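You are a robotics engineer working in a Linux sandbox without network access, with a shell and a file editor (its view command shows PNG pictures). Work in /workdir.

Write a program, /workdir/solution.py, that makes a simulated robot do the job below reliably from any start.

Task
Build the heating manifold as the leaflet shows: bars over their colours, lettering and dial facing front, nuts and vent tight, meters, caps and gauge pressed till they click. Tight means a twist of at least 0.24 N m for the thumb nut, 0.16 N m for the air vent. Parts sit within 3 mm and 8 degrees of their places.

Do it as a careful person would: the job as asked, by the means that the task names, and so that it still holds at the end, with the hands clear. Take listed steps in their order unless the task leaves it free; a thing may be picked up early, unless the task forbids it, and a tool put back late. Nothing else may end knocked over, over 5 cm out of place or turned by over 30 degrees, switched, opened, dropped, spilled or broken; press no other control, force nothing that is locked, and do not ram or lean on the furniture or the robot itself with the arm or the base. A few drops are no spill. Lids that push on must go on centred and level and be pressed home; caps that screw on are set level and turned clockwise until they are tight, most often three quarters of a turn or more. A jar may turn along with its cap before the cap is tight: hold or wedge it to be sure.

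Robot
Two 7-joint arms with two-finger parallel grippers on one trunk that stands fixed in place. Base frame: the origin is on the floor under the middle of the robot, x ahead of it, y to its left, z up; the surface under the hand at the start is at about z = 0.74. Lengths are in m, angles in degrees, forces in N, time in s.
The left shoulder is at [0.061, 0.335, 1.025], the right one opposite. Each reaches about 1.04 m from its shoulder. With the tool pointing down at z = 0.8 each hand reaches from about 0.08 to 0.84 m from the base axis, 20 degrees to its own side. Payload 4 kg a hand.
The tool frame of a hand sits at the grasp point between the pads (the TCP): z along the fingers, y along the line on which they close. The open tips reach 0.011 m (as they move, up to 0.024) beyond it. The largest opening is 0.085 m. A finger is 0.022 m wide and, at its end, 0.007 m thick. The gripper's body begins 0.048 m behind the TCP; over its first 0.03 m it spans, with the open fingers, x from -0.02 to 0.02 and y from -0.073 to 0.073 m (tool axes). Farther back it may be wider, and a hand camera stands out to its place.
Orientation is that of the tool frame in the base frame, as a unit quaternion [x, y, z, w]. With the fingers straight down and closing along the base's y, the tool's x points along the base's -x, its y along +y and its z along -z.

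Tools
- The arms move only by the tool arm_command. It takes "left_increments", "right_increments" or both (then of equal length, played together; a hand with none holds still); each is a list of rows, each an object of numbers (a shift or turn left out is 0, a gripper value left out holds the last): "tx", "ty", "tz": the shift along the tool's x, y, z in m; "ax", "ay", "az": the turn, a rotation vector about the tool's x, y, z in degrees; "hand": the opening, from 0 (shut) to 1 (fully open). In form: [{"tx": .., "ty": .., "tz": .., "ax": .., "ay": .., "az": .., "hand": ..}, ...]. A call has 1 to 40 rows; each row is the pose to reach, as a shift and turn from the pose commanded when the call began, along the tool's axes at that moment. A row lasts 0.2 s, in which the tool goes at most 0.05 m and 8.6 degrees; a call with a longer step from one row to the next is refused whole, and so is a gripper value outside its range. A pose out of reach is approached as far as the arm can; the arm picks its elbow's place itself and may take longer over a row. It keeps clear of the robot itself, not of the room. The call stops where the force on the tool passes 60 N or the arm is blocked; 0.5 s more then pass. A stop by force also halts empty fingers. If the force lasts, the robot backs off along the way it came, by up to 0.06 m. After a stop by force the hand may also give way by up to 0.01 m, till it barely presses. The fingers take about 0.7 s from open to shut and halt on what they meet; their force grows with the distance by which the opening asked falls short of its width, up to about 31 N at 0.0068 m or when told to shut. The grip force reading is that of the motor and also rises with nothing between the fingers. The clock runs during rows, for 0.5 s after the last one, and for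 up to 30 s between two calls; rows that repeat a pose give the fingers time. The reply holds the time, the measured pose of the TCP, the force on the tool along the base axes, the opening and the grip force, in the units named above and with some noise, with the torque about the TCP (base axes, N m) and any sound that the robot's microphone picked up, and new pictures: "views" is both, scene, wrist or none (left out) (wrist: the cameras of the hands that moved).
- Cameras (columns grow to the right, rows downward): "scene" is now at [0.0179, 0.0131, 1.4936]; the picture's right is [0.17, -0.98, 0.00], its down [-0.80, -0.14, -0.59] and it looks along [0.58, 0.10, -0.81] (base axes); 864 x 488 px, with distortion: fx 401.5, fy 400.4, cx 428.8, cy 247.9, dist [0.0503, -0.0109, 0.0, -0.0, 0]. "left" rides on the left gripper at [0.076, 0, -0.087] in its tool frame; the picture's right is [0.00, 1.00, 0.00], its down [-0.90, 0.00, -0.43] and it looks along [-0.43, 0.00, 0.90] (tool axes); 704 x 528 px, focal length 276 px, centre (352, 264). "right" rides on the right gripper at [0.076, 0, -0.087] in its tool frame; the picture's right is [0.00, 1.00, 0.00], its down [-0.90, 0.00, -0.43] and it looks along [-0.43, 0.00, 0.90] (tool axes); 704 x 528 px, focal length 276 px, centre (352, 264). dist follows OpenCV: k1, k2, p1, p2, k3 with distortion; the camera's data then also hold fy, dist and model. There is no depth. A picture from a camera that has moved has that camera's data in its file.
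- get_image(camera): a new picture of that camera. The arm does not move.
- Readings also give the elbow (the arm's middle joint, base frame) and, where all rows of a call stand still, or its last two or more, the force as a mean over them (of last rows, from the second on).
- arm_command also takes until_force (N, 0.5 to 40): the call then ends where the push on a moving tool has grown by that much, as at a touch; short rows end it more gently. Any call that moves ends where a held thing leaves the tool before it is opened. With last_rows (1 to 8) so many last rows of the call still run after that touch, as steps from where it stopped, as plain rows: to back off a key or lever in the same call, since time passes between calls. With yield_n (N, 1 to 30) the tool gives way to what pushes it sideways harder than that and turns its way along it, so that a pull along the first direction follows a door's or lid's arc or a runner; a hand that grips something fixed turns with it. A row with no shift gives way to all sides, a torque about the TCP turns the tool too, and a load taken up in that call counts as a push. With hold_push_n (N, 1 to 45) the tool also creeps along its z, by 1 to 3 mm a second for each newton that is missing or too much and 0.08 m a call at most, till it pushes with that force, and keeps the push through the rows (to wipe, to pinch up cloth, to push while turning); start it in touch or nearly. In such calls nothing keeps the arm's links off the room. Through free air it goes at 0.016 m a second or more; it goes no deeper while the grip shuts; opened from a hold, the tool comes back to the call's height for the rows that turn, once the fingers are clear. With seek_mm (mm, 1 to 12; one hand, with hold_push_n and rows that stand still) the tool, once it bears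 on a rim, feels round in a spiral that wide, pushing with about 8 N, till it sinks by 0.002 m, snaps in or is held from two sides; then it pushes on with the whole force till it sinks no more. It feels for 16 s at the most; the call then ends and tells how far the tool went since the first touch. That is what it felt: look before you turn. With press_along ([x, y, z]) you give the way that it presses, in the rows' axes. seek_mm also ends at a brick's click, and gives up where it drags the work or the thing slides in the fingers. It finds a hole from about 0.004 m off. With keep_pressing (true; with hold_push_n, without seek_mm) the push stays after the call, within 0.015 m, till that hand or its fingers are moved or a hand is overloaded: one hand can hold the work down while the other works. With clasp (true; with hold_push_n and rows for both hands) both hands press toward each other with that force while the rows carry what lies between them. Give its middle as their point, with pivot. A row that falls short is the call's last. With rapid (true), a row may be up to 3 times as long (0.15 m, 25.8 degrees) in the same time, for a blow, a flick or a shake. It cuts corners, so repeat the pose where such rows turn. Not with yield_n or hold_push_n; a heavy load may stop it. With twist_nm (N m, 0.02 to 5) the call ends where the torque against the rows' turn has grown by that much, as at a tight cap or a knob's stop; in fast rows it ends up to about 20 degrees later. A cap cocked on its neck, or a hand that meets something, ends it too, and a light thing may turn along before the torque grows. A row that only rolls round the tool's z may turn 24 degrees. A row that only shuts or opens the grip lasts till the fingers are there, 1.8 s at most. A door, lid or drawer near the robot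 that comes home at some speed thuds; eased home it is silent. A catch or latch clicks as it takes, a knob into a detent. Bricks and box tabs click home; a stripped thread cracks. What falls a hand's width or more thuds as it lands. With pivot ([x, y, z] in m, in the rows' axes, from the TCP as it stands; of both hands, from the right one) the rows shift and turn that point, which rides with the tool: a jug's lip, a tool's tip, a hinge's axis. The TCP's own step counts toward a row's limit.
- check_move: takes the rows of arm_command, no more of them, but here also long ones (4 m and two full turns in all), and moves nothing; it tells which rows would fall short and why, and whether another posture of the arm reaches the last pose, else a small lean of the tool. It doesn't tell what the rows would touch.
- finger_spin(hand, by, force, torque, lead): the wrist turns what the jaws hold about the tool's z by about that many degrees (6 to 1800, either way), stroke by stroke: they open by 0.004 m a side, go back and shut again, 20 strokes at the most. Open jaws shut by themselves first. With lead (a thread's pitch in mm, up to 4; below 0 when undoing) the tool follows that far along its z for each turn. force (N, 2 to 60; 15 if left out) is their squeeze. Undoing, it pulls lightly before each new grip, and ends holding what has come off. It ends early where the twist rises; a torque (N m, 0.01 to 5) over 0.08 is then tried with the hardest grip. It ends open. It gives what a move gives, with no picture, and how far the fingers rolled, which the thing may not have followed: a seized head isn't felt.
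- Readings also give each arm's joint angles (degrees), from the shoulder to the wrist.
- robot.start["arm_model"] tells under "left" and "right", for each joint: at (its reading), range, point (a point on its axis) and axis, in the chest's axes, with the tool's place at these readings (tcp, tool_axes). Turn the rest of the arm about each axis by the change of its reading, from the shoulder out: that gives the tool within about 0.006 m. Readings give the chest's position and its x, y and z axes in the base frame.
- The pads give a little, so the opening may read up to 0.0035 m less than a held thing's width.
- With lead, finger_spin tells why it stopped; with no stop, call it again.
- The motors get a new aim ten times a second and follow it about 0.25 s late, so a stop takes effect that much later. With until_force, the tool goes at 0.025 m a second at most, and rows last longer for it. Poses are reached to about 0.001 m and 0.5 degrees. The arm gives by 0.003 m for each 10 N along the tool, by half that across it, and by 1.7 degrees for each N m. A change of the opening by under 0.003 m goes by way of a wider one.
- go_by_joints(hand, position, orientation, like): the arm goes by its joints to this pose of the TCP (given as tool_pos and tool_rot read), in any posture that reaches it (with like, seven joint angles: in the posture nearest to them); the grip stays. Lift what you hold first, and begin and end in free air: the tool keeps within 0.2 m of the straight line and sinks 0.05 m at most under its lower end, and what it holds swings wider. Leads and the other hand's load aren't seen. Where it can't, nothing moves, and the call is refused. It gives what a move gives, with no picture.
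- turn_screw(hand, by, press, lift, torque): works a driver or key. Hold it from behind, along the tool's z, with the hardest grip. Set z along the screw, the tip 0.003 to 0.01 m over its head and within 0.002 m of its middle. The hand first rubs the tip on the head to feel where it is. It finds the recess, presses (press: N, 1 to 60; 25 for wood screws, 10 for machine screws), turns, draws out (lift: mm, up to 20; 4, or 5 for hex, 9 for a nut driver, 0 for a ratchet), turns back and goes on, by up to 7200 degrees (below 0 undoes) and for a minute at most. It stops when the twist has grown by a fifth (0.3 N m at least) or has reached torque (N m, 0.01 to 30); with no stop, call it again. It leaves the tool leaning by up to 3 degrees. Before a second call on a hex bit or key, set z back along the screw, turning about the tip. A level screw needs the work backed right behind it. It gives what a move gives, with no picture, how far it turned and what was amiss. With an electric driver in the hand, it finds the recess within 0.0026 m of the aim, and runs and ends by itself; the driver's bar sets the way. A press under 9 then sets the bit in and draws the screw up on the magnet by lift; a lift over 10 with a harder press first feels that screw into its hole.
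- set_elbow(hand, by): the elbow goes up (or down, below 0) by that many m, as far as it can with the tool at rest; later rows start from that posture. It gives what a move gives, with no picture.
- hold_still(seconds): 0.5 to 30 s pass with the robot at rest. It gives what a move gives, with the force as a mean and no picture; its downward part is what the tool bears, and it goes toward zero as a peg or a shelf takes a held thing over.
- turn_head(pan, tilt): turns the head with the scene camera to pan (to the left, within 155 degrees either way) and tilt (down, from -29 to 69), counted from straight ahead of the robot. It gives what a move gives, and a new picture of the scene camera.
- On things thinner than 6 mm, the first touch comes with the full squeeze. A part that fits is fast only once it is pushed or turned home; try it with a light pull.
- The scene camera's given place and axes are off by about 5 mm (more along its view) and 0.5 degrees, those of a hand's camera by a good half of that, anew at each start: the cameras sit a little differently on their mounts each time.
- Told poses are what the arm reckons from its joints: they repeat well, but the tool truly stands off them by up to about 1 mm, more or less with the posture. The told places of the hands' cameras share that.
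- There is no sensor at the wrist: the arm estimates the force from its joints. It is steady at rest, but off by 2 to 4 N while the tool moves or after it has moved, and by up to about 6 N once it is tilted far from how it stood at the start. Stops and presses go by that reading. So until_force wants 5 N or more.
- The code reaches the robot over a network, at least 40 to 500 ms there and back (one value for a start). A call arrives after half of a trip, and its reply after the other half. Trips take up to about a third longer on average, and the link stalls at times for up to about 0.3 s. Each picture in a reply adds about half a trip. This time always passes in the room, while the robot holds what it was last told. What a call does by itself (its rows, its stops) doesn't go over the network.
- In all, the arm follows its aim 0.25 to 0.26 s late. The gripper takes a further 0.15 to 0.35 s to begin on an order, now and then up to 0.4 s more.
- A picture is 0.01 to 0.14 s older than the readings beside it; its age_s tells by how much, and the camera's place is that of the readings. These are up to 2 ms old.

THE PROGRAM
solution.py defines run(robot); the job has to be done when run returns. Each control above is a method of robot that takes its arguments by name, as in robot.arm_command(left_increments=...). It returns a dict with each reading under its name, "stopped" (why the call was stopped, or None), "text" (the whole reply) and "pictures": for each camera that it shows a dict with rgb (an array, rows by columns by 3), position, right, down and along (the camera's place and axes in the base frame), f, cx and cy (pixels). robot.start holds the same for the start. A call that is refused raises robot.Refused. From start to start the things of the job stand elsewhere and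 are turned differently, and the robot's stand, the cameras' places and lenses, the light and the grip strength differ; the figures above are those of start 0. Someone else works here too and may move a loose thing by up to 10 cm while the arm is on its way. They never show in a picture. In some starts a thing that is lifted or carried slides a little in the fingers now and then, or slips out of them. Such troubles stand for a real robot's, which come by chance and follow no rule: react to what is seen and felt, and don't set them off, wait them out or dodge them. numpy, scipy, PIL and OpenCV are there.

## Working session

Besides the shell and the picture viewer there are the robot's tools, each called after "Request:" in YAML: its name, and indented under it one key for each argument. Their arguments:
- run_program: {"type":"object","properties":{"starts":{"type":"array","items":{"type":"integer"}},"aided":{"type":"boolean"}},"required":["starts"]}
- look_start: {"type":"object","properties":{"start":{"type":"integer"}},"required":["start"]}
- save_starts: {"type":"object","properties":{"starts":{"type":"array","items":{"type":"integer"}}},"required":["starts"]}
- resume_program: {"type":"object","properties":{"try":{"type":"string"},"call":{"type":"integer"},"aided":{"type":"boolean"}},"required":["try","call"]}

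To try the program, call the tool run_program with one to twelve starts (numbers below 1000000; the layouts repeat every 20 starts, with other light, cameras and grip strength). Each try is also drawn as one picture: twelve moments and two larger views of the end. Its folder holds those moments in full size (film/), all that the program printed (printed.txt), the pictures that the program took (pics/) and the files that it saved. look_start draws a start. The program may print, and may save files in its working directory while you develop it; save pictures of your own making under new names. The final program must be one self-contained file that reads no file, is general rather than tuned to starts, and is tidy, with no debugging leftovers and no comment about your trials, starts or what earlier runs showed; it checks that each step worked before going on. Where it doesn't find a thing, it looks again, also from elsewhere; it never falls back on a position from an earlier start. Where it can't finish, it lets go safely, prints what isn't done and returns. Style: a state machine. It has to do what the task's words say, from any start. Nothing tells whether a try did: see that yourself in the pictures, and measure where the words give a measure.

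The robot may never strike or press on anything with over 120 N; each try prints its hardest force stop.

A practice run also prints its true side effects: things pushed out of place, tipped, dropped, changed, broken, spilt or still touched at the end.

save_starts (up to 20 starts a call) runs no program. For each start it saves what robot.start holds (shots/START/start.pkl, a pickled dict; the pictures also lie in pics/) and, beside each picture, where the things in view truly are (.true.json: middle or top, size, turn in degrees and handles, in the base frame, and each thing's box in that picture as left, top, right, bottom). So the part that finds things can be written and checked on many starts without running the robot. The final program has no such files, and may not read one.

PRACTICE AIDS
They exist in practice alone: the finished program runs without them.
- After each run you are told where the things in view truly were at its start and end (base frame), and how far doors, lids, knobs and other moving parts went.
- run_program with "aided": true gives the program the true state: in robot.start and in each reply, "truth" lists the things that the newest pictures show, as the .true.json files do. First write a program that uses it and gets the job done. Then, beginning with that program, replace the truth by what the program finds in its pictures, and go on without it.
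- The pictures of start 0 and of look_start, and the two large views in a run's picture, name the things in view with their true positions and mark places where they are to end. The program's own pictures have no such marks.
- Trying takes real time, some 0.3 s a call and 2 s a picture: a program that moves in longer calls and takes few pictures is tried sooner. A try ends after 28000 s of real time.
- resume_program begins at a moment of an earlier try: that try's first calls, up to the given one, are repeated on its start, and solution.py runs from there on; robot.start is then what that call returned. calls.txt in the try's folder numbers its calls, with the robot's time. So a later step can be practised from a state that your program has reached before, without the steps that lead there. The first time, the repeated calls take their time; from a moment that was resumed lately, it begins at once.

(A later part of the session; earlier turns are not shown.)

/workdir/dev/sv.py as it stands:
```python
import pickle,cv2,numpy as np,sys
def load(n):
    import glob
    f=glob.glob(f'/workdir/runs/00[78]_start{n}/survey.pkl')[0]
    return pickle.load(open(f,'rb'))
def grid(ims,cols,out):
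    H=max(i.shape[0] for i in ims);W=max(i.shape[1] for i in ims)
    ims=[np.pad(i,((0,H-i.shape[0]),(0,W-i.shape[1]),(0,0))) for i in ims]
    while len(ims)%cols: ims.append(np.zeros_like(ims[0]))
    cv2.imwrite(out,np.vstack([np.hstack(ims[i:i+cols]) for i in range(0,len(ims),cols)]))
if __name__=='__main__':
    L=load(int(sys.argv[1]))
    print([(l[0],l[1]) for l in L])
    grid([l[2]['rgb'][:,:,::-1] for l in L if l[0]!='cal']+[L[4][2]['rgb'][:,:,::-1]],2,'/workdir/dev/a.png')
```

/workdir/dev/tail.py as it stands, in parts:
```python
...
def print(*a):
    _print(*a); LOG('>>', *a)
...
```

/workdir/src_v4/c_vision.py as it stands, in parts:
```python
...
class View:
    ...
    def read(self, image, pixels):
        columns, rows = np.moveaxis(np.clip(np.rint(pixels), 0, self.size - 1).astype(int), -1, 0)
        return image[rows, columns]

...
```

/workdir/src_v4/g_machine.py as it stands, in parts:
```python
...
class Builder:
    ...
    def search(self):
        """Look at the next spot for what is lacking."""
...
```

```bash
cd /workdir; cat dev/lg.sh; bash dev/lg.sh 027_start403 55 100 170; cat dev/mk.py; cat dev/tail.py
```

```text
#!/bin/bash
# lg.sh run from to [width] : log lines between two call numbers, compact
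awk -v a=$2 -v b=$3 '{ if (match($0,/^ +#[0-9]+/)) {n=substr($1,2)+0} else if (match($0,/^\[[0-9]+\]/)) {n=substr($1,2)+0.5} } n>=a && n<=b+0.4' /workdir/runs/$1/log.txt | sed -e 's/arm_co //' -e "s/'until_force'/uf/" -e "s/{'views': 'wrist'}/pic/" -e 's/ {} / /' -e 's/(\(left\|right\) hand)//' -e 's/^ *//' -e 's/, /,/g' -e 's/\.0\([],]\)/\1/g' | cut -c1-${4:-150}
#55 t136 set_el l n0 {'by': 0.3} -> [594.2,347.2,901.5] w85.2 F[-0.7,0.1,1] g0 T0.06 j3,7 -17,106 ey429   
#56 t138 l n5 pic -> [722.7,404.6,943.4] w85.2 F[0.4,-1.6,0.4] g0 T0.06 j3,7 -14,103 ey436   
#57 t141 l n10 -> [721.9,403.8,944.1] w85.2 F[-0.1,-1.6,1.9] g0 T0.12 j3,7 -2,45 ey399   
#58 t143 l n6 pic -> [722.4,404.6,943.9] w85.2 F[0.1,-0.3,2.5] g0 T0.13 j3,7 11,6 ey342   
#59 t146 l n10 -> [722.9,404.7,943.9] w85.2 F[2,-2,1.8] g0 T0.14 j3,7 32,-59 ey269   
#60 t147 set_el l n0 {'by': 0.3} -> [722.7,404.7,943.5] w85.2 F[0.8,-1.1,1] g0 T0.15 j3,7 27,-61 ey278   
#61 t149 l n6 pic -> [722.2,404.1,943.5] w85.2 F[0.6,-1.2,1.6] g0 T0.06 j3,7 33,-97 ey293   
>> hunt 30 red bar s0.74  [722,403,786] 104
lacking [] missing [] leaflet [786.2,6.9] datum [np.float64(1.2),np.float64(0.1)] cpu 5.1
red bar [710.4,402.3,788.9,89.5,104]
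[61] choose red bar
plan red bar left red bar [710.4,402.3,788.9,89.5,104] hand yaw 273 lean -1 RELAY red bar[397.6,175.1,782,-165.1,0] cpu 0.0
[61] approach red bar
#62 t156 set_el l n0 {'by': 0.3} -> [722.2,404.1,944.2] w85.2 F[0.4,-0.6,0.7] g0 T0.06 j3,7 19,-100 ey311   
#63 t157 l n5 pic -> [740.8,406.3,847.9] w85.2 F[0.4,-2.3,0.3] g0 T0.1 j3,7 11,-86 ey363   
match red bar [-1.4,0.4,0,-0.7]
plan red bar left red bar [710.2,403.7,788.6,92.2,104] hand yaw 274 lean -0 RELAY red bar[397.6,175.1,782,-165.1,0] cpu 0.1
[63] grasp red bar
#64 t159 l n1 -> [740.9,406.2,848] w51.2 F[1,-2,0] g0 T0.06 j3,7 11,-86 ey362   
#65 t160 l n2 -> [731.2,406.7,830.4] w51.2 F[1.4,-2.9,0.9] g0 T0.15 j3,7 10,-85 ey366   
#66 t162 l n5 {uf: 12} -> [729.7,407.3,812.5] w51.2 F[1.6,-3.3,0.5] g0 T0.1 j3,7 10,-85 ey366   
#67 t164 l n1 -> [729.7,408.3,812.2] w33.6 F[2.2,-2.3,-0.1] g29 T0.01 j3,7 10,-85 ey367   
#68 t166 l n4 -> [729.1,408,833.5] w32.0 F[1.1,-2.2,-6] g25 T-0.12 j3,7 11,-85 ey366   
[68] set_down red bar
#69 t170 l n14 -> [473.1,256,851.4] w32.0 F[2.7,-2.5,-4.6] g26 T0.07 j3,7 -11,-44 ey342   
#70 t174 l n11 pic -> [396.6,192.7,895.6] w32.0 F[0.8,-0.5,-3.8] g25 T0.01 j3,7 -59,32 ey573 @ 11 : the arm was blocked (upper arm on something outside) {'the left upper 
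>> red bar: stopped in row 11 : the arm was blocked (upper arm on something outside); the commanded pose is now the measured one
[70] recover red bar
#71 t175 l n1 -> [396.6,192.5,895.7] w32.0 F[1.3,-0.8,-3.5] g25 T-0.03 j3,7 -59,32 ey573  {'hardest press of base,trunk or arm so far': '39 N','stops so far': 1} 
[71] set_down red bar
#72 t177 set_el l n0 {'by': 0.3} -> [396.5,192.4,895.6] w32.0 F[2.5,-0.5,-3.2] g26 T-0.14 j3,7 -24,61 ey452  {'hardest press of base,trunk or arm so far': '39 N','stops s
#73 t181 l n13 -> [515.7,291.9,869.2] w32.0 F[0.4,-1.1,-5.5] g25 T0.12 j3,7 24,-39 ey258  {'hardest press of base,trunk or arm so far': '39 N','stops so far': 1} 
#74 t184 l n12 pic -> [731,409.1,856.6] w32.0 F[1.7,-0.6,-5.4] g25 T0.1 j3,7 32,-80 ey340  {'hardest press of base,trunk or arm so far': '39 N','stops so far': 1} 
fit follow_slide d [-0.4,-0.1,1.9,-0,0.5] at [728.8,409,834.3] q0.49
fit follow_slide d [-0.4,-0.5,-1.8,-0,0.3] at [728.7,408.9,833] q0.47
fit follow_slide d [-0.7,-0.3,-1.9,-0,2.7] at [729,408.6,828.1] q0.31
fit follow_slide d [0.6,-0.2,-1,-0,0.8] at [728.9,409.9,822.1] q0.36
fit follow_slide d [-1.4,0,0.7,-0,0.6] at [729.4,402,835.3] q0.38
fit follow_slide d [-1.4,0.1,-0.2,-0,1] at [728.9,414,836.4] q0.41
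#75 t186 l n4 -> [728.6,407.5,829.2] w32.0 F[-0.8,-0.2,-4.1] g25 T0.17 j3,7 31,-81 ey342  {'hardest press of base,trunk or arm so far': '39 N','stops so far': 1} 
#76 t188 l n8 {uf: 8} -> [729.3,408.3,818.5] w32.0 F[2.1,-1.1,-2.8] g25 T0.24 j3,7 31,-81 ey345 @ 8 : TOUCH {'hardest press of base,trunk or arm so far': '39 N','stops so
#77 t190 l n1 -> [728.3,408.5,818.7] w50.8 F[1,-0.4,0] g0 T0.14 j3,7 31,-81 ey344  {'hardest press of base,trunk or arm so far': '39 N','stops so far': 1} 
#78 t191 l n3 -> [731.3,408.6,834.7] w50.8 F[1.6,-1.3,0.7] g0 T0.04 j3,7 31,-82 ey345  {'hardest press of base,trunk or arm so far': '39 N','stops so far': 1} 
#79 t193 set_el l n0 {'by': 0.3} -> [731.2,408.8,834.8] w50.8 F[1.1,-0.7,1.3] g0 T0.0 j3,7 30,-82 ey346  {'hardest press of base,trunk or arm so far': '39 N','stops so fa
#80 t194 l n3 -> [731.2,408.1,849.7] w50.8 F[1.3,-2.8,-1.1] g0 T0.05 j3,7 30,-81 ey344  {'hardest press of base,trunk or arm so far': '39 N','stops so far': 1} 
#81 t196 l n1 pic -> [731.3,408,849.9] w85.2 F[1.1,-2.8,0.2] g0 T0.03 j3,7 30,-81 ey344  {'hardest press of base,trunk or arm so far': '39 N','stops so far': 1} 
[81] choose red bar
plan red bar left red bar [710.2,403.7,788.6,92.2,104] hand yaw 274 lean -0 RELAY red bar[397.6,175.1,782,-165.1,0] cpu 0.0
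[81] approach red bar
#82 t198 set_el l n0 {'by': 0.3} -> [731.1,408,849.9] w85.2 F[1.2,-2.3,-0.2] g0 T0.07 j3,7 27,-82 ey347  {'hardest press of base,trunk or arm so far': '39 N','stops so fa
#83 t199 l n2 pic -> [740.4,408.3,849.4] w85.2 F[0.4,-1.7,1.9] g0 T0.07 j3,7 27,-82 ey346  {'hardest press of base,trunk or arm so far': '39 N','stops so far': 1} 
match red bar None
#84 t200 set_el l n0 {'by': 0.3} -> [740.3,408.4,848.3] w85.2 F[-0.4,-1.4,1.8] g0 T0.1 j3,7 27,-82 ey346  {'hardest press of base,trunk or arm so far': '39 N','stops so f
#85 t202 l n3 pic -> [740.7,407.8,898.1] w85.2 F[-0.3,-1.8,0.1] g0 T0.02 j3,7 27,-82 ey347  {'hardest press of base,trunk or arm so far': '39 N','stops so far': 1} 
match red bar None
>> red bar: the red bar is not where it was
plan red bar left red bar [710.2,403.7,788.6,92.2,104] hand yaw 274 lean -0 RELAY red bar[397.6,175.1,782,-165.1,0] cpu 0.2
[85] choose red bar
[85] search red bar
#86 t203 set_el l n0 {'by': 0.3} -> [740.7,407.9,897.8] w85.2 F[-0.9,-1.4,1.1] g0 T0.04 j3,7 27,-82 ey348  {'hardest press of base,trunk or arm so far': '39 N','stops so 
#87 t206 l n10 -> [718.2,404.7,901.1] w85.2 F[1.4,-3.2,3.1] g0 T0.12 j3,7 18,-19 ey314  {'hardest press of base,trunk or arm so far': '39 N','stops so far': 1} 
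#88 t207 l n4 pic -> [710.8,404.6,900.6] w85.2 F[2.1,-2,1.2] g0 T0.12 j3,7 8,6 ey348  {'hardest press of base,trunk or arm so far': '39 N','stops so far': 1} 
#89 t211 l n10 -> [710.1,403.5,901.2] w85.2 F[0.3,-1.8,2.8] g0 T0.1 j3,7 -14,69 ey442  {'hardest press of base,trunk or arm so far': '39 N','stops so far': 1} 
#90 t213 l n6 pic -> [710.1,402.9,901] w85.2 F[2.1,-0.2,1.1] g0 T-0.05 j3,7 -21,101 ey456  {'hardest press of base,trunk or arm so far': '39 N','stops so far': 1} 
>> hunt 130 red bar s0.62  [726,404,781] 98
lacking ['red bar'] missing [] leaflet [786.2,6.9] datum [np.float64(1.2),np.float64(0.1)] cpu 5.3
[90] examine red bar
#91 t219 l n2 pic -> [725.8,404.3,941.4] w85.2 F[1.1,1,1.5] g0 T0.08 j3,7 -21,101 ey443  {'hardest press of base,trunk or arm so far': '39 N','stops so far': 1} 
#92 t222 l n10 -> [725.6,404.4,942.1] w85.2 F[0.1,-0.9,2.3] g0 T-0.01 j3,7 -11,48 ey422  {'hardest press of base,trunk or arm so far': '39 N','stops so far': 1} 
#93 t224 l n7 pic -> [725.5,404.2,941.2] w85.2 F[-1.1,-1.9,0.5] g0 T0.08 j3,7 5,2 ey356  {'hardest press of base,trunk or arm so far': '39 N','stops so far': 1} 
#94 t228 l n10 -> [725.2,403.3,941] w85.2 F[0.7,-0.6,1.2] g0 T0.13 j3,7 27,-61 ey279  {'hardest press of base,trunk or arm so far': '39 N','stops so far': 1} 
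#95 t229 set_el l n0 {'by': 0.3} -> [725.7,404,941.9] w85.2 F[0.1,-0.2,0.8] g0 T0.0 j3,7 17,-65 ey301  {'hardest press of base,trunk or arm so far': '39 N','stops so far'
#96 t231 l n6 pic -> [725.2,404.7,940.8] w85.2 F[0.8,-0.6,2.3] g0 T0.09 j3,7 23,-99 ey306  {'hardest press of base,trunk or arm so far': '39 N','stops so far': 1} 
>> hunt 30 red bar s0.75  [724,403,784] 104
lacking [] missing [] leaflet [786.2,6.9] datum [np.float64(1.2),np.float64(0.1)] cpu 6.3
red bar [713.2,401.9,786.9,89.4,103.7]
[96] choose red bar
plan red bar left red bar [713.2,401.9,786.9,89.4,103.7] hand yaw 274 lean -1 RELAY red bar[397.6,175.1,782,-165.1,0] cpu 0.0
[96] approach red bar
#97 t239 l n5 pic -> [743.5,405.8,847.3] w85.2 F[-1.5,-1.7,0.9] g0 T-0.09 j3,7 15,-85 ey357  {'hardest press of base,trunk or arm so far': '39 N','stops so far': 1} 
match red bar [-1.1,-2.6,0,1.1]
plan red bar left red bar [713.7,403,789.5,85,103.7] hand yaw 274 lean -2 RELAY red bar[397.6,175.1,782,-165.1,0] cpu 0.1
[97] grasp red bar
#98 t240 l n1 -> [743.4,405.8,846.8] w51.2 F[-0.9,-2.5,0.6] g0 T-0.08 j3,7 15,-85 ey357  {'hardest press of base,trunk or arm so far': '39 N','stops so far': 1} 
#99 t242 l n2 -> [734.7,406,831] w51.2 F[0.4,-2.2,0.8] g0 T0.02 j3,7 16,-86 ey354  {'hardest press of base,trunk or arm so far': '39 N','stops so far': 1} 
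#100 t244 l n5 {uf: 12} -> [732.6,405.8,813.9] w51.2 F[0.8,-2,3.5] g0 T-0.01 j3,7 16,-85 ey353  {'hardest press of base,trunk or arm so far': '39 N','stops so far': 1} 
"""mk.py [final] [ck=path] [state=name] [hook=file]"""
import sys,glob
src=''.join(open(f).read() for f in sorted(glob.glob('/workdir/src/[a-z]_*.py')))
if 'final' not in sys.argv:
    cfg=dict(a.split('=',1) for a in sys.argv[1:])
    if 'ck' in cfg: cfg['ck']=sorted(glob.glob('/workdir/runs/'+cfg['ck']+'*'))[0]; print(cfg['ck'])
    hook=open('/workdir/dev/'+cfg['hook']).read() if 'hook' in cfg else ''
    src+=open('/workdir/dev/tail.py').read().replace('__CFG__',repr(cfg)).replace('__HOOK__',hook)
open('/workdir/solution.py','w').write(src); compile(src,'s','exec')


# ---- development harness
import pickle, os, time, io, traceback
CFG = dict(__CFG__)
class Proxy:
    def __init__(s, robot, n): s._r, s.n, s.start, s.Refused, s.last = robot, n, robot.start, robot.Refused, None
    def __getattr__(s, name):
        f = getattr(s._r, name)
        def g(**k):
            s.n += 1
            try: r = f(**k)
            except s._r.Refused as e:
                LOG(f'   #{s.n} {name} REFUSED {e}'); raise
            s.last = r
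            side = k.get('hand') or ('left' if 'left_increments' in k else 'right')
            opt = {a: (np.round(b, 2).tolist() if isinstance(b, (list, float)) else b) for a, b in k.items() if 'increments' not in a and a not in ('hand', 'position', 'orientation', 'like')}
            rows = k.get(side + '_increments')
            extra = [l for l in r['text'].split('\n') if l.split(':')[0] not in r and l.strip() and not l.startswith(('time_s', 'stopped'))]
            other = {a: b for a, b in r.items() if not a.startswith(('left', 'right', 'chest', 'head', 'time_s', 'text', 'pictures', 'truth', 'stopped'))}
            if r.get('truth'): TRUTH(r['truth'])
            if side + '_tool_pos' in r:
                LOG(f"   #{s.n} t{r['time_s']:.0f} {name[:6]} {side[0]} n{len(rows or [])} {opt} -> {np.round(1000*np.array(r[side+'_tool_pos']),1).tolist()} w{1000*r[side+'_gripper_width']:.1f} F{r[side+'_ft_force']} g{r[side+'_finger_force']:.0f} T{r[side+'_ft_torque'][2]} j3,7 {r[side+'_joint angles'][2]:.0f},{r[side+'_joint angles'][6]:.0f} ey{1000*r[side+'_elbow'][1]:.0f} {(r['stopped'] or '').split('; the commanded')[0].replace('the force on the tool changed by as much as was asked','TOUCH').replace('stopped in row','@')} {other or ''} {extra or ''}")
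            return r
        return g
_SEEN = []
def TRUTH(t):
    things = t['things'] if isinstance(t, dict) and 'things' in t else t
    if isinstance(things, dict): things = [x for v in things.values() for x in (v['things'] if isinstance(v, dict) else v)]
    for x in things:
        if 'centre' not in x: continue
        key = (x['name'], np.r_[1000 * np.array(x['centre']), x['yaw'], x['tilt']])
        if not any(n == key[0] and abs(v - key[1])[:3].max() < 1.5 and abs(v[4] - key[1][4]) < 2 and (abs(v[3] - key[1][3]) < 2 or 'nut' not in n and 'vent' not in n) for n, v in _SEEN):
            _SEEN.append(key); LOG('        T', key[0], np.round(key[1]).astype(int).tolist())
_LOGF = []
def LOG(*a):
    if not _LOGF: _LOGF.append(open('log.txt', 'w'))
    _print(*a, file=_LOGF[0], flush=True)
_print = print
def print(*a):
    _print(*a); LOG('>>', *a)
def xyz(T): return np.round(np.r_[T[:3, 3], wrap(yaw_of(T)), tilt_of(T)], 1).tolist()
KINDS = {v.name: v for v in list(globals().values()) + FALLEN if isinstance(v, Kind)}
class Pk(pickle.Pickler):
    def persistent_id(s, o):
        if isinstance(o, Proxy): return 'robot'
        if isinstance(o, Kind): return o.name
        if isinstance(o, dict) and 'pictures' in o: return 'reply'
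    def reducer_override(s, o):
        if isinstance(o, type) and globals().get(o.__name__) is o and o.__name__ in ('Builder', 'Arm', 'Bench', 'Thing', 'Job', 'Plan', 'View', 'Shape', 'Prism', 'Grip', 'Way', 'Sign'):
            return eval, (f"__import__('builtins')._G['{o.__name__}']",)
        return NotImplemented
def unpk(path, robot):
    import builtins; builtins._G = globals()
    class U(pickle.Unpickler):
        def persistent_load(s, i): return robot if i == 'robot' else None if i == 'reply' else KINDS[i]
    return U(open(path, 'rb')).load()
def wrap_state(name):
    f = getattr(Builder, name)
    def g(self, *a):
        os.makedirs('ck', exist_ok=True)
        with open(f'ck/{self.robot.n:04d}_{name}.pk', 'wb') as o: Pk(o).dump(self)
        t = time.process_time(); LOG(f'[{self.robot.n}] {name} {self.job.name if self.job else ""}')
        r = f(self, *a)
        if name in ('choose', 'approach', 'regrip') and self.job and self.plan and self.plan.arm:
            p = self.plan; c = p.arm.coordinates(p.thing.place @ p.grip.place)
            LOG('     plan', self.job.name, p.arm.side, p.thing.kind.name, xyz(p.thing.place), 'hand yaw %.0f lean %.0f' % (c[3], c[4]), 'RELAY ' + p.result.kind.name + str(xyz(p.result.place)) if p.result else '', 'cpu', round(time.process_time() - t, 1))
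        if name in ('calibrate', 'search', 'examine'):
            LOG('     ', 'lacking', [k.name for k in self.lacking()], 'missing', [t.kind.name for t in self.bench.missing], 'leaflet', xyz(self.bench.leaflet)[:2], 'datum', [round(a.datum[2], 1) for a in self.arms], 'cpu', round(time.process_time() - t, 1))
            for t in self.bench.things:
                if name == 'calibrate' or t.kind.part in self.bench.astray and t.holder in (None, t): LOG('     ', t.kind.name, xyz(t.place))
        return r
    g.__name__ = name
    setattr(Builder, name, g)
for _n in 'survey calibrate search examine choose approach drag grasp carry seat press tighten release inspect regrip set_down recover finish'.split(): wrap_state(_n)
_fit = fit
def fit(views, shape, place, *a, **k):
    r = _fit(views, shape, place, *a, **k)
    import sys as _s
    fr = _s._getframe(1)
    if fr.f_code.co_name == 'track' or 'self' in fr.f_locals and isinstance(fr.f_locals['self'], Builder): LOG('     fit', fr.f_code.co_name, 'd', xyz(inv(place) @ r[0]), 'at', xyz(r[0])[:3], 'q%.2f' % r[1])
    return r
_match = Bench.match
def match(self, view, thing, *a):
    r = _match(self, view, thing, *a)
    LOG('     match', thing.kind.name, None if r is None else xyz(inv(thing.place) @ r)[:4])
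    return r
Bench.match = match
_fp0 = Bench.find_perched
def find_perched(self, views, part, around, reach, *a):
    s, t = r = _fp0(self, views, part, around, reach, *a)
    LOG('>> hunt', reach, part.name, 's%.2f' % s, *((t.kind.name[len(part.name):], np.round(t.middle()).astype(int).tolist(), round(tilt_of(t.place))) if t else ()))
    return r
Bench.find_perched = find_perched
_choose0 = Builder.choose
def choose(self):
    if any(j.done and j.name == CFG.get("until", "").replace("_", " ") for j in self.jobs): raise StopIteration
    return _choose0(self)
Builder.choose = choose
__HOOK__
def run(robot):
    try:
        if CFG.get('ck'):
            n = int(os.path.basename(CFG['ck'])[:4]); p = Proxy(robot, n); b = unpk(CFG['ck'], p)
            state = getattr(b, CFG.get('state') or os.path.basename(CFG['ck'])[5:-3])
            fresh = leaflet_jobs()
            for j, k in zip(b.jobs, fresh):
                for a, v in vars(k).items():
                    if a not in ('base', 'thing') and (a not in vars(j) or a in ('seat', 'entry', 'clicks', 'twist', 'thread')): setattr(j, a, v)
            for arm in b.arms:
                arm.reply = robot.start
        else:
            p = Proxy(robot, 0); b = Builder(p); state = b.choose
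        b.run(state)
    except StopIteration: pass
    except Exception:
        print(traceback.format_exc())
```

```bash
cd /workdir; cat dev/t41.py; cat /tmp/t42* | head -60; cat dev/lib.py; cat dev/h_mix.py; cat dev/klib.py | head -60
```

```text
"""bars on their side in each layout"""
exec(open('/workdir/dev/lib.py').read())
import random
seen=set(); rng=random.Random(0)
for d in sorted(glob.glob('/workdir/runs/02[346]*'))[::-1]:
    run=d.split('/')[-1]; lay=int(run.split('start')[1])%20; L=open(d+'/log.txt').read()
    if lay in seen or 'approach blue bar' not in L: continue
    seen.add(lay); out=[]
    for j,name in enumerate(('red bar','blue bar')):
        B=ck(run,int(re.search(r'\[(\d+)\] approach '+name,L)[1])); b=B.bench; B.job=B.jobs[j]; B.failed=[]
        old=[t for t in b.things if t.kind.name==name][0]; b.things.remove(old)
        for side in (1,-1):
            for k in range(3):
                at=old.place[:3,3]*(1-(f:=rng.uniform(.1,.7)))+f*b.bracket.place[:3,3]+[-40,0,0]
                t=Thing(old.kind,pose(at[0],at[1],BENCH_Z+45,yaw_of(old.place)+rng.uniform(-30,30),0,90*side)@pose(z=-15.4)).perched(); b.things.append(t)
                p=B.plan_move(t,B.arms); b.things.remove(t)
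                out.append('-' if not p else 'c' if apart(p.goal,B.seat_place())<30 else 's')
            out.append(' ')
    print(run,''.join(out),flush=True)
"""bars on their side in each layout"""
exec(open('/workdir/dev/lib.py').read())
import random
seen=set(); rng=random.Random(0)
for d in sorted(glob.glob('/workdir/runs/02[346]*'))[::-1]:
    run=d.split('/')[-1]; lay=int(run.split('start')[1])%20; L=open(d+'/log.txt').read()
    if lay in seen or 'approach blue bar' not in L: continue
    seen.add(lay); out=[]
    for j,name in enumerate(('red bar','blue bar')):
        B=ck(run,int(re.search(r'\[(\d+)\] approach '+name,L)[1])); b=B.bench; B.job=B.jobs[j]; B.failed=[]
        old=[t for t in b.things if t.kind.name==name][0]; b.things.remove(old)
        for side in (1,-1):
            for k in range(3):
                at=old.place[:3,3]*(1-(f:=rng.uniform(.1,.7)))+f*b.bracket.place[:3,3]+[-40,0,0]
                t=Thing(old.kind,pose(at[0],at[1],BENCH_Z+45,yaw_of(old.place)+rng.uniform(-30,30),0,90*side)@pose(z=-15.4)).perched(); b.things.append(t)
                R=[]; _b=Planner.best
                def spy(self,gs,goals,rise,mt=8):
                    def why(a,g,pl,mt):
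                        tool=pl@g.place; w=a.wrist(tool); tw,nod,sp=a.wrist_angles(tool); c=posture_cost(a,tool,15,mt)
                        return ('o' if self.crowding(g,tool)<np.inf else 'C') if c<np.inf else 'R' if not NEAREST<norm(w)<FARTHEST else 'n' if nod<20 else 'N' if nod>112 else 'T' if abs(tw)>155 else 'S' if abs(sp)>110 else 'W' if not 35<=a.winding(tool)<=325 else  'A'
                    for a in self.arms:
                        for g in gs: R.append(why(a,g,self.thing.place,mt)+':'+''.join(why(a,g,go,3.5) for go,_ in goals))
                    return _b(self,gs,goals,rise,mt)
                Planner.best=spy; p=B.plan_move(t,B.arms); b.things.remove(t); Planner.best=_b
                if k==0 and lay in (6,5,17,16,13,0,15): print('   ',name,side,R)
                out.append('-' if not p else 'c' if apart(p.goal,B.seat_place())<30 else 's')
            out.append(' ')
    print(run,''.join(out),flush=True)
import glob,pickle,sys,time,json,re,os,builtins
exec(''.join(open(f).read() for f in sorted(glob.glob('/workdir/src/[a-z]_*.py'))))
sys.path.insert(0,'/workdir/dev')
from sv import load,grid as sheet
np.set_printoptions(suppress=True,precision=2,linewidth=170)
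builtins._G=globals()
KINDS={v.name:v for v in list(globals().values())+FALLEN if isinstance(v,Kind)}
def mkview(l,mount=None,tint=None,block=()):
    tag,side,p,tool,w,truth=l
    if side=='scene': v=View(p,camera_place(p),block)
    else:
        t=frame((camera_place(p)@inv(MOUNT))[:3,:3],tool[:3,3])
        v=View(p,t@(MOUNT if mount is None else mount),[(gripper_shape(round(w),False),t)],tint); v.tool=t
    v.rgb=np.ascontiguousarray(p['rgb']); v.tag=tag; v.side=side
    return v
def xyz(T): return np.r_[T[:3,3],wrap(yaw_of(T))]
def draw(view,items,scale=2,crop=None,blockers=()):
    im=cv2.resize(view.rgb[:,:,::-1],None,fx=scale,fy=scale,interpolation=cv2.INTER_CUBIC).copy(); U=[]
    for shape,place in items:
        if not shape.drawn: continue
        _,uv,_=view.outline(shape,inv(view.place)@place,blockers); U.append(uv)
        for u in (uv+0.5)*scale-0.5: cv2.circle(im,tuple(np.round(u*16).astype(int)),10,(0,255,0),-1,cv2.LINE_AA,4)
    if crop is not None and sum(map(len,U)):
        U=np.vstack(U); lo=np.maximum((U.min(0)-crop)*scale,0).astype(int); hi=((U.max(0)+crop)*scale).astype(int); im=im[lo[1]:hi[1],lo[0]:hi[0]]
    return im
def records(): return pickle.load(open('/workdir/dev/ds.pk','rb'))
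def rview(r):
    p=json.load(open(r['file'][:-3]+'json')); p['rgb']=cv2.imread(r['file'])[:,:,::-1].copy()
    t=frame((camera_place(p)@inv(MOUNT))[:3,:3],r['pos'])
    v=View(p,t@r['mount'],[(gripper_shape(round(r['width']),False),t)],r['tint']); v.tool=t; v.rgb=p['rgb']; return v
def rbench(r):
    b=Bench(); b.missing=[]; b.leaflet=r['leaflet']; T=lambda g,h=None:[Thing(globals()[n],p.copy(),h) for n,p in r[g] if n!='STAND']
    b.bracket.place=r['manifold'][0][1]; b.things=[b.bracket]+T('manifold',b.bracket)[1:]+T('holders')+T('stock',b.rack)+T('loose'); return b
class _U(pickle.Unpickler):
    def persistent_load(s,i): return None if i in('robot','reply') else KINDS[i]
def ck(run,call):
    """builder at the last checkpoint at or before a call"""
    fs=sorted((f for f in glob.glob(f'/workdir/runs/{run}/ck/*.pk') if int(os.path.basename(f)[:4])<=call),key=lambda f:(os.path.basename(f)[:4],os.path.getmtime(f)))
    B=_U(open(fs[-1],"rb")).load(); B.bench.mirages=getattr(B.bench,"mirages",[]); return B
def pics(run):
    """call -> (file, side, told position, width)"""
    d='/workdir/runs/'+run; fs=[f for f in sorted(glob.glob(d+'/pics/*.png'),key=lambda f:int(os.path.basename(f).split('_')[0])) if 'scene' not in f and not os.path.basename(f).startswith('000')]
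    out={}
    for l in open(d+'/log.txt'):
        m=re.search(r"#(\d+) t\d+ arm_co (\w).*'views'.*-> (\[.*?\]) w([\d.]+)",l)
        if m: out[int(m[1])]=(fs[len(out)],m[2],eval(m[3]),float(m[4]))
    return out
def pview(run,call,b=None):
    f,side,pos,w=pics(run)[call]; b=b or ck(run,call-1); arm=b.arms[side=='r']
    v=rview(dict(file=f,pos=np.array(pos)-arm.datum,mount=arm.mount,width=w,tint=arm.bench_tint)); return v,b
import random
DROP = dict(done=set(), drag=set(), armed=None, searches=0, rng=None)
_carry0, _follow0, _search0, _choose1, _move0, _seton0 = Builder.carry, Arm.follow, Builder.search, Builder.choose, Builder.plan_move, Builder.set_on
def rng(self):
    if DROP['rng'] is None: DROP['rng'] = random.Random(int(self.bench.bracket.place[0, 3]) + int(CFG.get('seed', 0)))
    return DROP['rng']
def carry_(self):
    chance = dict(e.split(':') for e in CFG.get('p', '').split(',') if e)
    p = next((float(v) for k, v in chance.items() if k in self.job.name), 0 if 'bar' in self.job.name else float(CFG.get('rest', 0.3)))
    if self.job.name not in DROP['done']:
        DROP['done'].add(self.job.name); DROP['searches'] = 0
        if rng(self).random() < p: DROP['armed'] = self
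    return _carry0(self)
def follow_(self, poses, opening=None, **options):
    b = DROP['armed']
    if b is None: return _follow0(self, poses, opening, **options)
    DROP['armed'] = None
    k = min(rng(b).randrange(3, 12), len(poses) - 1)
    poses = (poses + [poses[-1]] * 3)[:k + 3]; rows = []
    for i, tool in enumerate(poses[:40]):
        step = inv(self.tool) @ tool; turn = Rotation.from_matrix(step[:3, :3]).as_rotvec(degrees=True)
        rows.append(dict(zip(("tx", "ty", "tz", "ax", "ay", "az"), map(float, [*step[:3, 3] / 1000, *turn]))))
        if i >= k - 2: rows[-1]['hand'] = min(1.0, (b.plan.grip.width + 6) / 85)
    self.call("arm_command", **{self.side + "_increments": rows})
    self.grip(0)
    LOG('>> HOOK drop', b.job.name, np.round(poses[k][:3, 3]).tolist())
    raise Setback('slip')
def skip(self, why):
    if 'bar' in self.job.name: print('HOOK skip', self.job.name, why); raise StopIteration
    print('HOOK skip', self.job.name, why); self.jobs.remove(self.job); self.tries, self.failed, self.spots, self.clues = 0, [], None, []
    DROP['searches'] = 0
def search_(self):
    DROP['searches'] += 1
    if DROP['searches'] > 9 and self.job.name in DROP['done']:
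        skip(self, 'not found'); return self.choose
    return _search0(self)
def choose_(self):
    if self.job and self.job in self.jobs and self.tries >= 11: skip(self, 'tries')
    return _choose1(self)
def move_(self, thing, arms):
    key = (self.job.name, thing.kind.name)
    if key not in DROP['drag'] and not thing.holder:
        DROP['drag'].add(key)
        if rng(self).random() < float(CFG.get('drag', 0)) * (3 if thing.kind.righting else 1): DROP['want'] = key
    if DROP.get('want') == key:
        plan = Planner(self.bench, arms, thing, self.failed).to_drag()
        if plan:
            if len(arms) == 1: DROP['want'] = None; LOG('>> HOOK drag', thing.kind.name, xyz(thing.place), 'to', xyz(plan.goal))
            return plan
    return _move0(self, thing, arms)
def seton_(self, thing):
    _seton0(self, thing)
    if self.job.twist and not CFG.get('tight'): self.job.fast = True
def print(*a): LOG('>>', *a); ('HOOK skip' in str(a[0]) or 'Traceback' in str(a[0]) or str(a[0]).startswith(('Not done', 'The man'))) and _print(*a)
Builder.carry, Arm.follow, Builder.search, Builder.choose, Builder.plan_move, Builder.set_on = carry_, follow_, search_, choose_, move_, seton_
import numpy as np, cv2, pickle
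from scipy.spatial.transform import Rotation as Rot
DOWN=Rot.from_quat([0,1,0,0])
def Rz(d): return Rot.from_euler('z',d,degrees=True)
def Ry(d): return Rot.from_euler('y',d,degrees=True)
def wrap(a): return (a+180)%360-180
def att(yaw,lean=0): return Rz(yaw)*Ry(-lean)*DOWN
class Kin:
    def __init__(s,start,h):
        m=start['arm_model'][h]; s.h=h
        C=np.array(start['chest axes'],float).T; c=np.array(start['chest position'],float)
        s.at=np.array(m['at']); s.lim=np.array(m['range'])
        s.pt=np.array(m['point'])@C.T+c; s.ax=np.array(m['axis'])@C.T; s.ax/=np.linalg.norm(s.ax,axis=1)[:,None]
        s.tcp=C@np.array(m['tcp'])+c; s.R0=Rot.from_matrix(C@np.array(m['tool_axes']).T).as_matrix()
        s.sign=-1 if h=='left' else 1
    def fk(s,q):
        R=np.eye(3);t=np.zeros(3);P=[];A=[]
        turns=Rot.from_rotvec(s.ax*np.radians(np.array(q)-s.at)[:,None]).as_matrix()
        for p,a,T in zip(s.pt,s.ax,turns):
            P.append(R@p+t);A.append(R@a)
            t=t+R@(p-T@p); R=R@T
        return R@s.tcp+t,R@s.R0,np.array(P),np.array(A)
    def ik(s,p,R,j3=0.0):
        p=np.array(p,float); M=R.as_matrix()
        w=p-0.31*M[:,2]-s.pt[1]; az=np.degrees(np.arctan2(w[1],w[0]))
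        if np.linalg.norm(w)>0.733: return None
        yaw=np.degrees(np.arctan2(M[1,1],M[0,1]))-90
        q=np.array([s.sign*az,35,j3,70,0,75,wrap(180+s.sign*(yaw-az))])
        free=[0,1,3,4,5,6]
        for _ in range(60):
            pp,RR,P,A=s.fk(q)
            e=np.r_[p-pp,0.3*Rot.from_matrix(M@RR.T).as_rotvec()]
            if np.linalg.norm(e)<1e-5: break
            J=np.r_[np.cross(A,pp-P).T,0.3*A.T][:,free]
            d=np.degrees(np.linalg.solve(J.T@J+1e-6*np.eye(6),J.T@e))
            q[free]+=d*min(1,25/np.abs(d).max())
        else: return None
        q=wrap(q)
        return q if np.all(q>s.lim[:,0]+1) and np.all(q<s.lim[:,1]-1) else None
class Arms:
    def __init__(s,robot):
        s.r=robot; s.last=robot.start; s.log=[]
        s.kin={h:Kin(robot.start,h) for h in ('left','right')} if 'arm_model' in robot.start else None
    def pose(s,h): return np.array(s.last[h+'_tool_pos']),Rot.from_quat(s.last[h+'_tool_rot'])
    def rows(s,h,p,R,step=0.045,astep=8.0,hand=None):
        p0,R0=s.pose(h)
        d=R0.inv().apply(np.array(p)-p0); w=(R0.inv()*R).as_rotvec(degrees=True)
        n=int(max(1,np.ceil(np.linalg.norm(d)/step),np.ceil(np.linalg.norm(w)/astep)))
        out=[]
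        for i in range(1,n+1):
            a=i/n
            r=dict(zip(['tx','ty','tz','ax','ay','az'],map(float,np.r_[d*a,w*a])))
            if hand is not None: r['hand']=hand
            out.append(r)
        return out
    def err(s,h,p,R,tag):
        p1,R1=s.pose(h)
        print(tag,h,'t',s.last['time_s'],'err',np.round((p1-p)*1000,1),np.round((R1*R.inv()).as_rotvec(degrees=True),2),s.last[h+'_joint angles'],s.last[h+'_ft_force'],s.last['stopped'] or '')
    def move(s,h,p,R,step=0.045,hand=None,**kw):
        rows=s.rows(h,p,R,step=step,hand=hand)
```

```bash
cd /workdir; for d in runs/027_*; do python3 - $d <<'E'
import sys,re
L=open(sys.argv[1]+'/log.txt').read()
ly=float(re.search(r'leaflet \[[\d.]+, (-?[\d.]+)\]',L)[1])
rows=[(int(m[3])-ly,int(m[1]),int(m[2])) for m in re.finditer(r'#(\d+) t\d+ arm_co l .*?j3,7 (-?\d+),-?\d+ ey(-?\d+)',L)]
rows.sort(reverse=True)
n=len(re.findall(r'#\d+ t',L)); se=len(re.findall('set_el',L)); t=re.findall(r'#\d+ t(\d+)',L)[-1]
print(sys.argv[1],ly,[(round(a),b,c) for a,b,c in rows[:5]],'calls',n,'elbow',se,'t',t)
E
done
```

```text
runs/027_start400 44.4 [(369, 54, -3), (367, 55, -4), (367, 53, -3), (367, 52, -4), (366, 51, -4)] calls 476 elbow 16 t 1184
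runs/027_start401 56.8 [(320, 85, 27), (319, 84, 27), (317, 83, 28), (313, 86, 28), (313, 81, 29)] calls 529 elbow 17 t 1354
runs/027_start402 -94.3 [(442, 180, 32), (437, 116, 18), (433, 2, -22), (432, 170, 6), (432, 169, 6)] calls 504 elbow 16 t 1377
runs/027_start403 6.9 [(568, 105, -58), (568, 104, -58), (566, 71, -59), (566, 70, -59), (449, 90, -21)] calls 134 elbow 21 t 313
runs/027_start404 -52.6 [(395, 375, 22), (391, 118, 11), (391, 71, 11), (389, 230, 6), (389, 3, -2)] calls 483 elbow 11 t 1251
runs/027_start405 63.2 [(320, 53, -3), (320, 52, -3), (319, 51, -3), (317, 50, -3), (317, 49, -3)] calls 459 elbow 7 t 1248
runs/027_start406 57.4 [(342, 39, 1), (341, 42, 3), (341, 41, 3), (341, 38, 1), (341, 37, 1)] calls 459 elbow 6 t 1195
runs/027_start407 63.2 [(335, 26, -19), (319, 110, 16), (317, 111, 16), (316, 109, 17), (313, 112, 17)] calls 477 elbow 12 t 1197
runs/027_start408 -4.4 [(398, 94, -2), (398, 93, -3), (397, 95, -2), (395, 96, -2), (395, 91, -3)] calls 474 elbow 14 t 1285
runs/027_start409 38.7 [(370, 176, 3), (369, 177, 3), (365, 175, 4), (363, 178, 4), (357, 174, 4)] calls 473 elbow 13 t 1162
runs/027_start410 -51.6 [(438, 52, -15), (435, 74, -14), (434, 76, -14), (434, 75, -14), (433, 78, -14)] calls 491 elbow 8 t 1311
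runs/027_start411 41.4 [(374, 58, -6), (374, 57, -6), (373, 59, -6), (370, 55, -6), (370, 54, -6)] calls 463 elbow 7 t 1335
```

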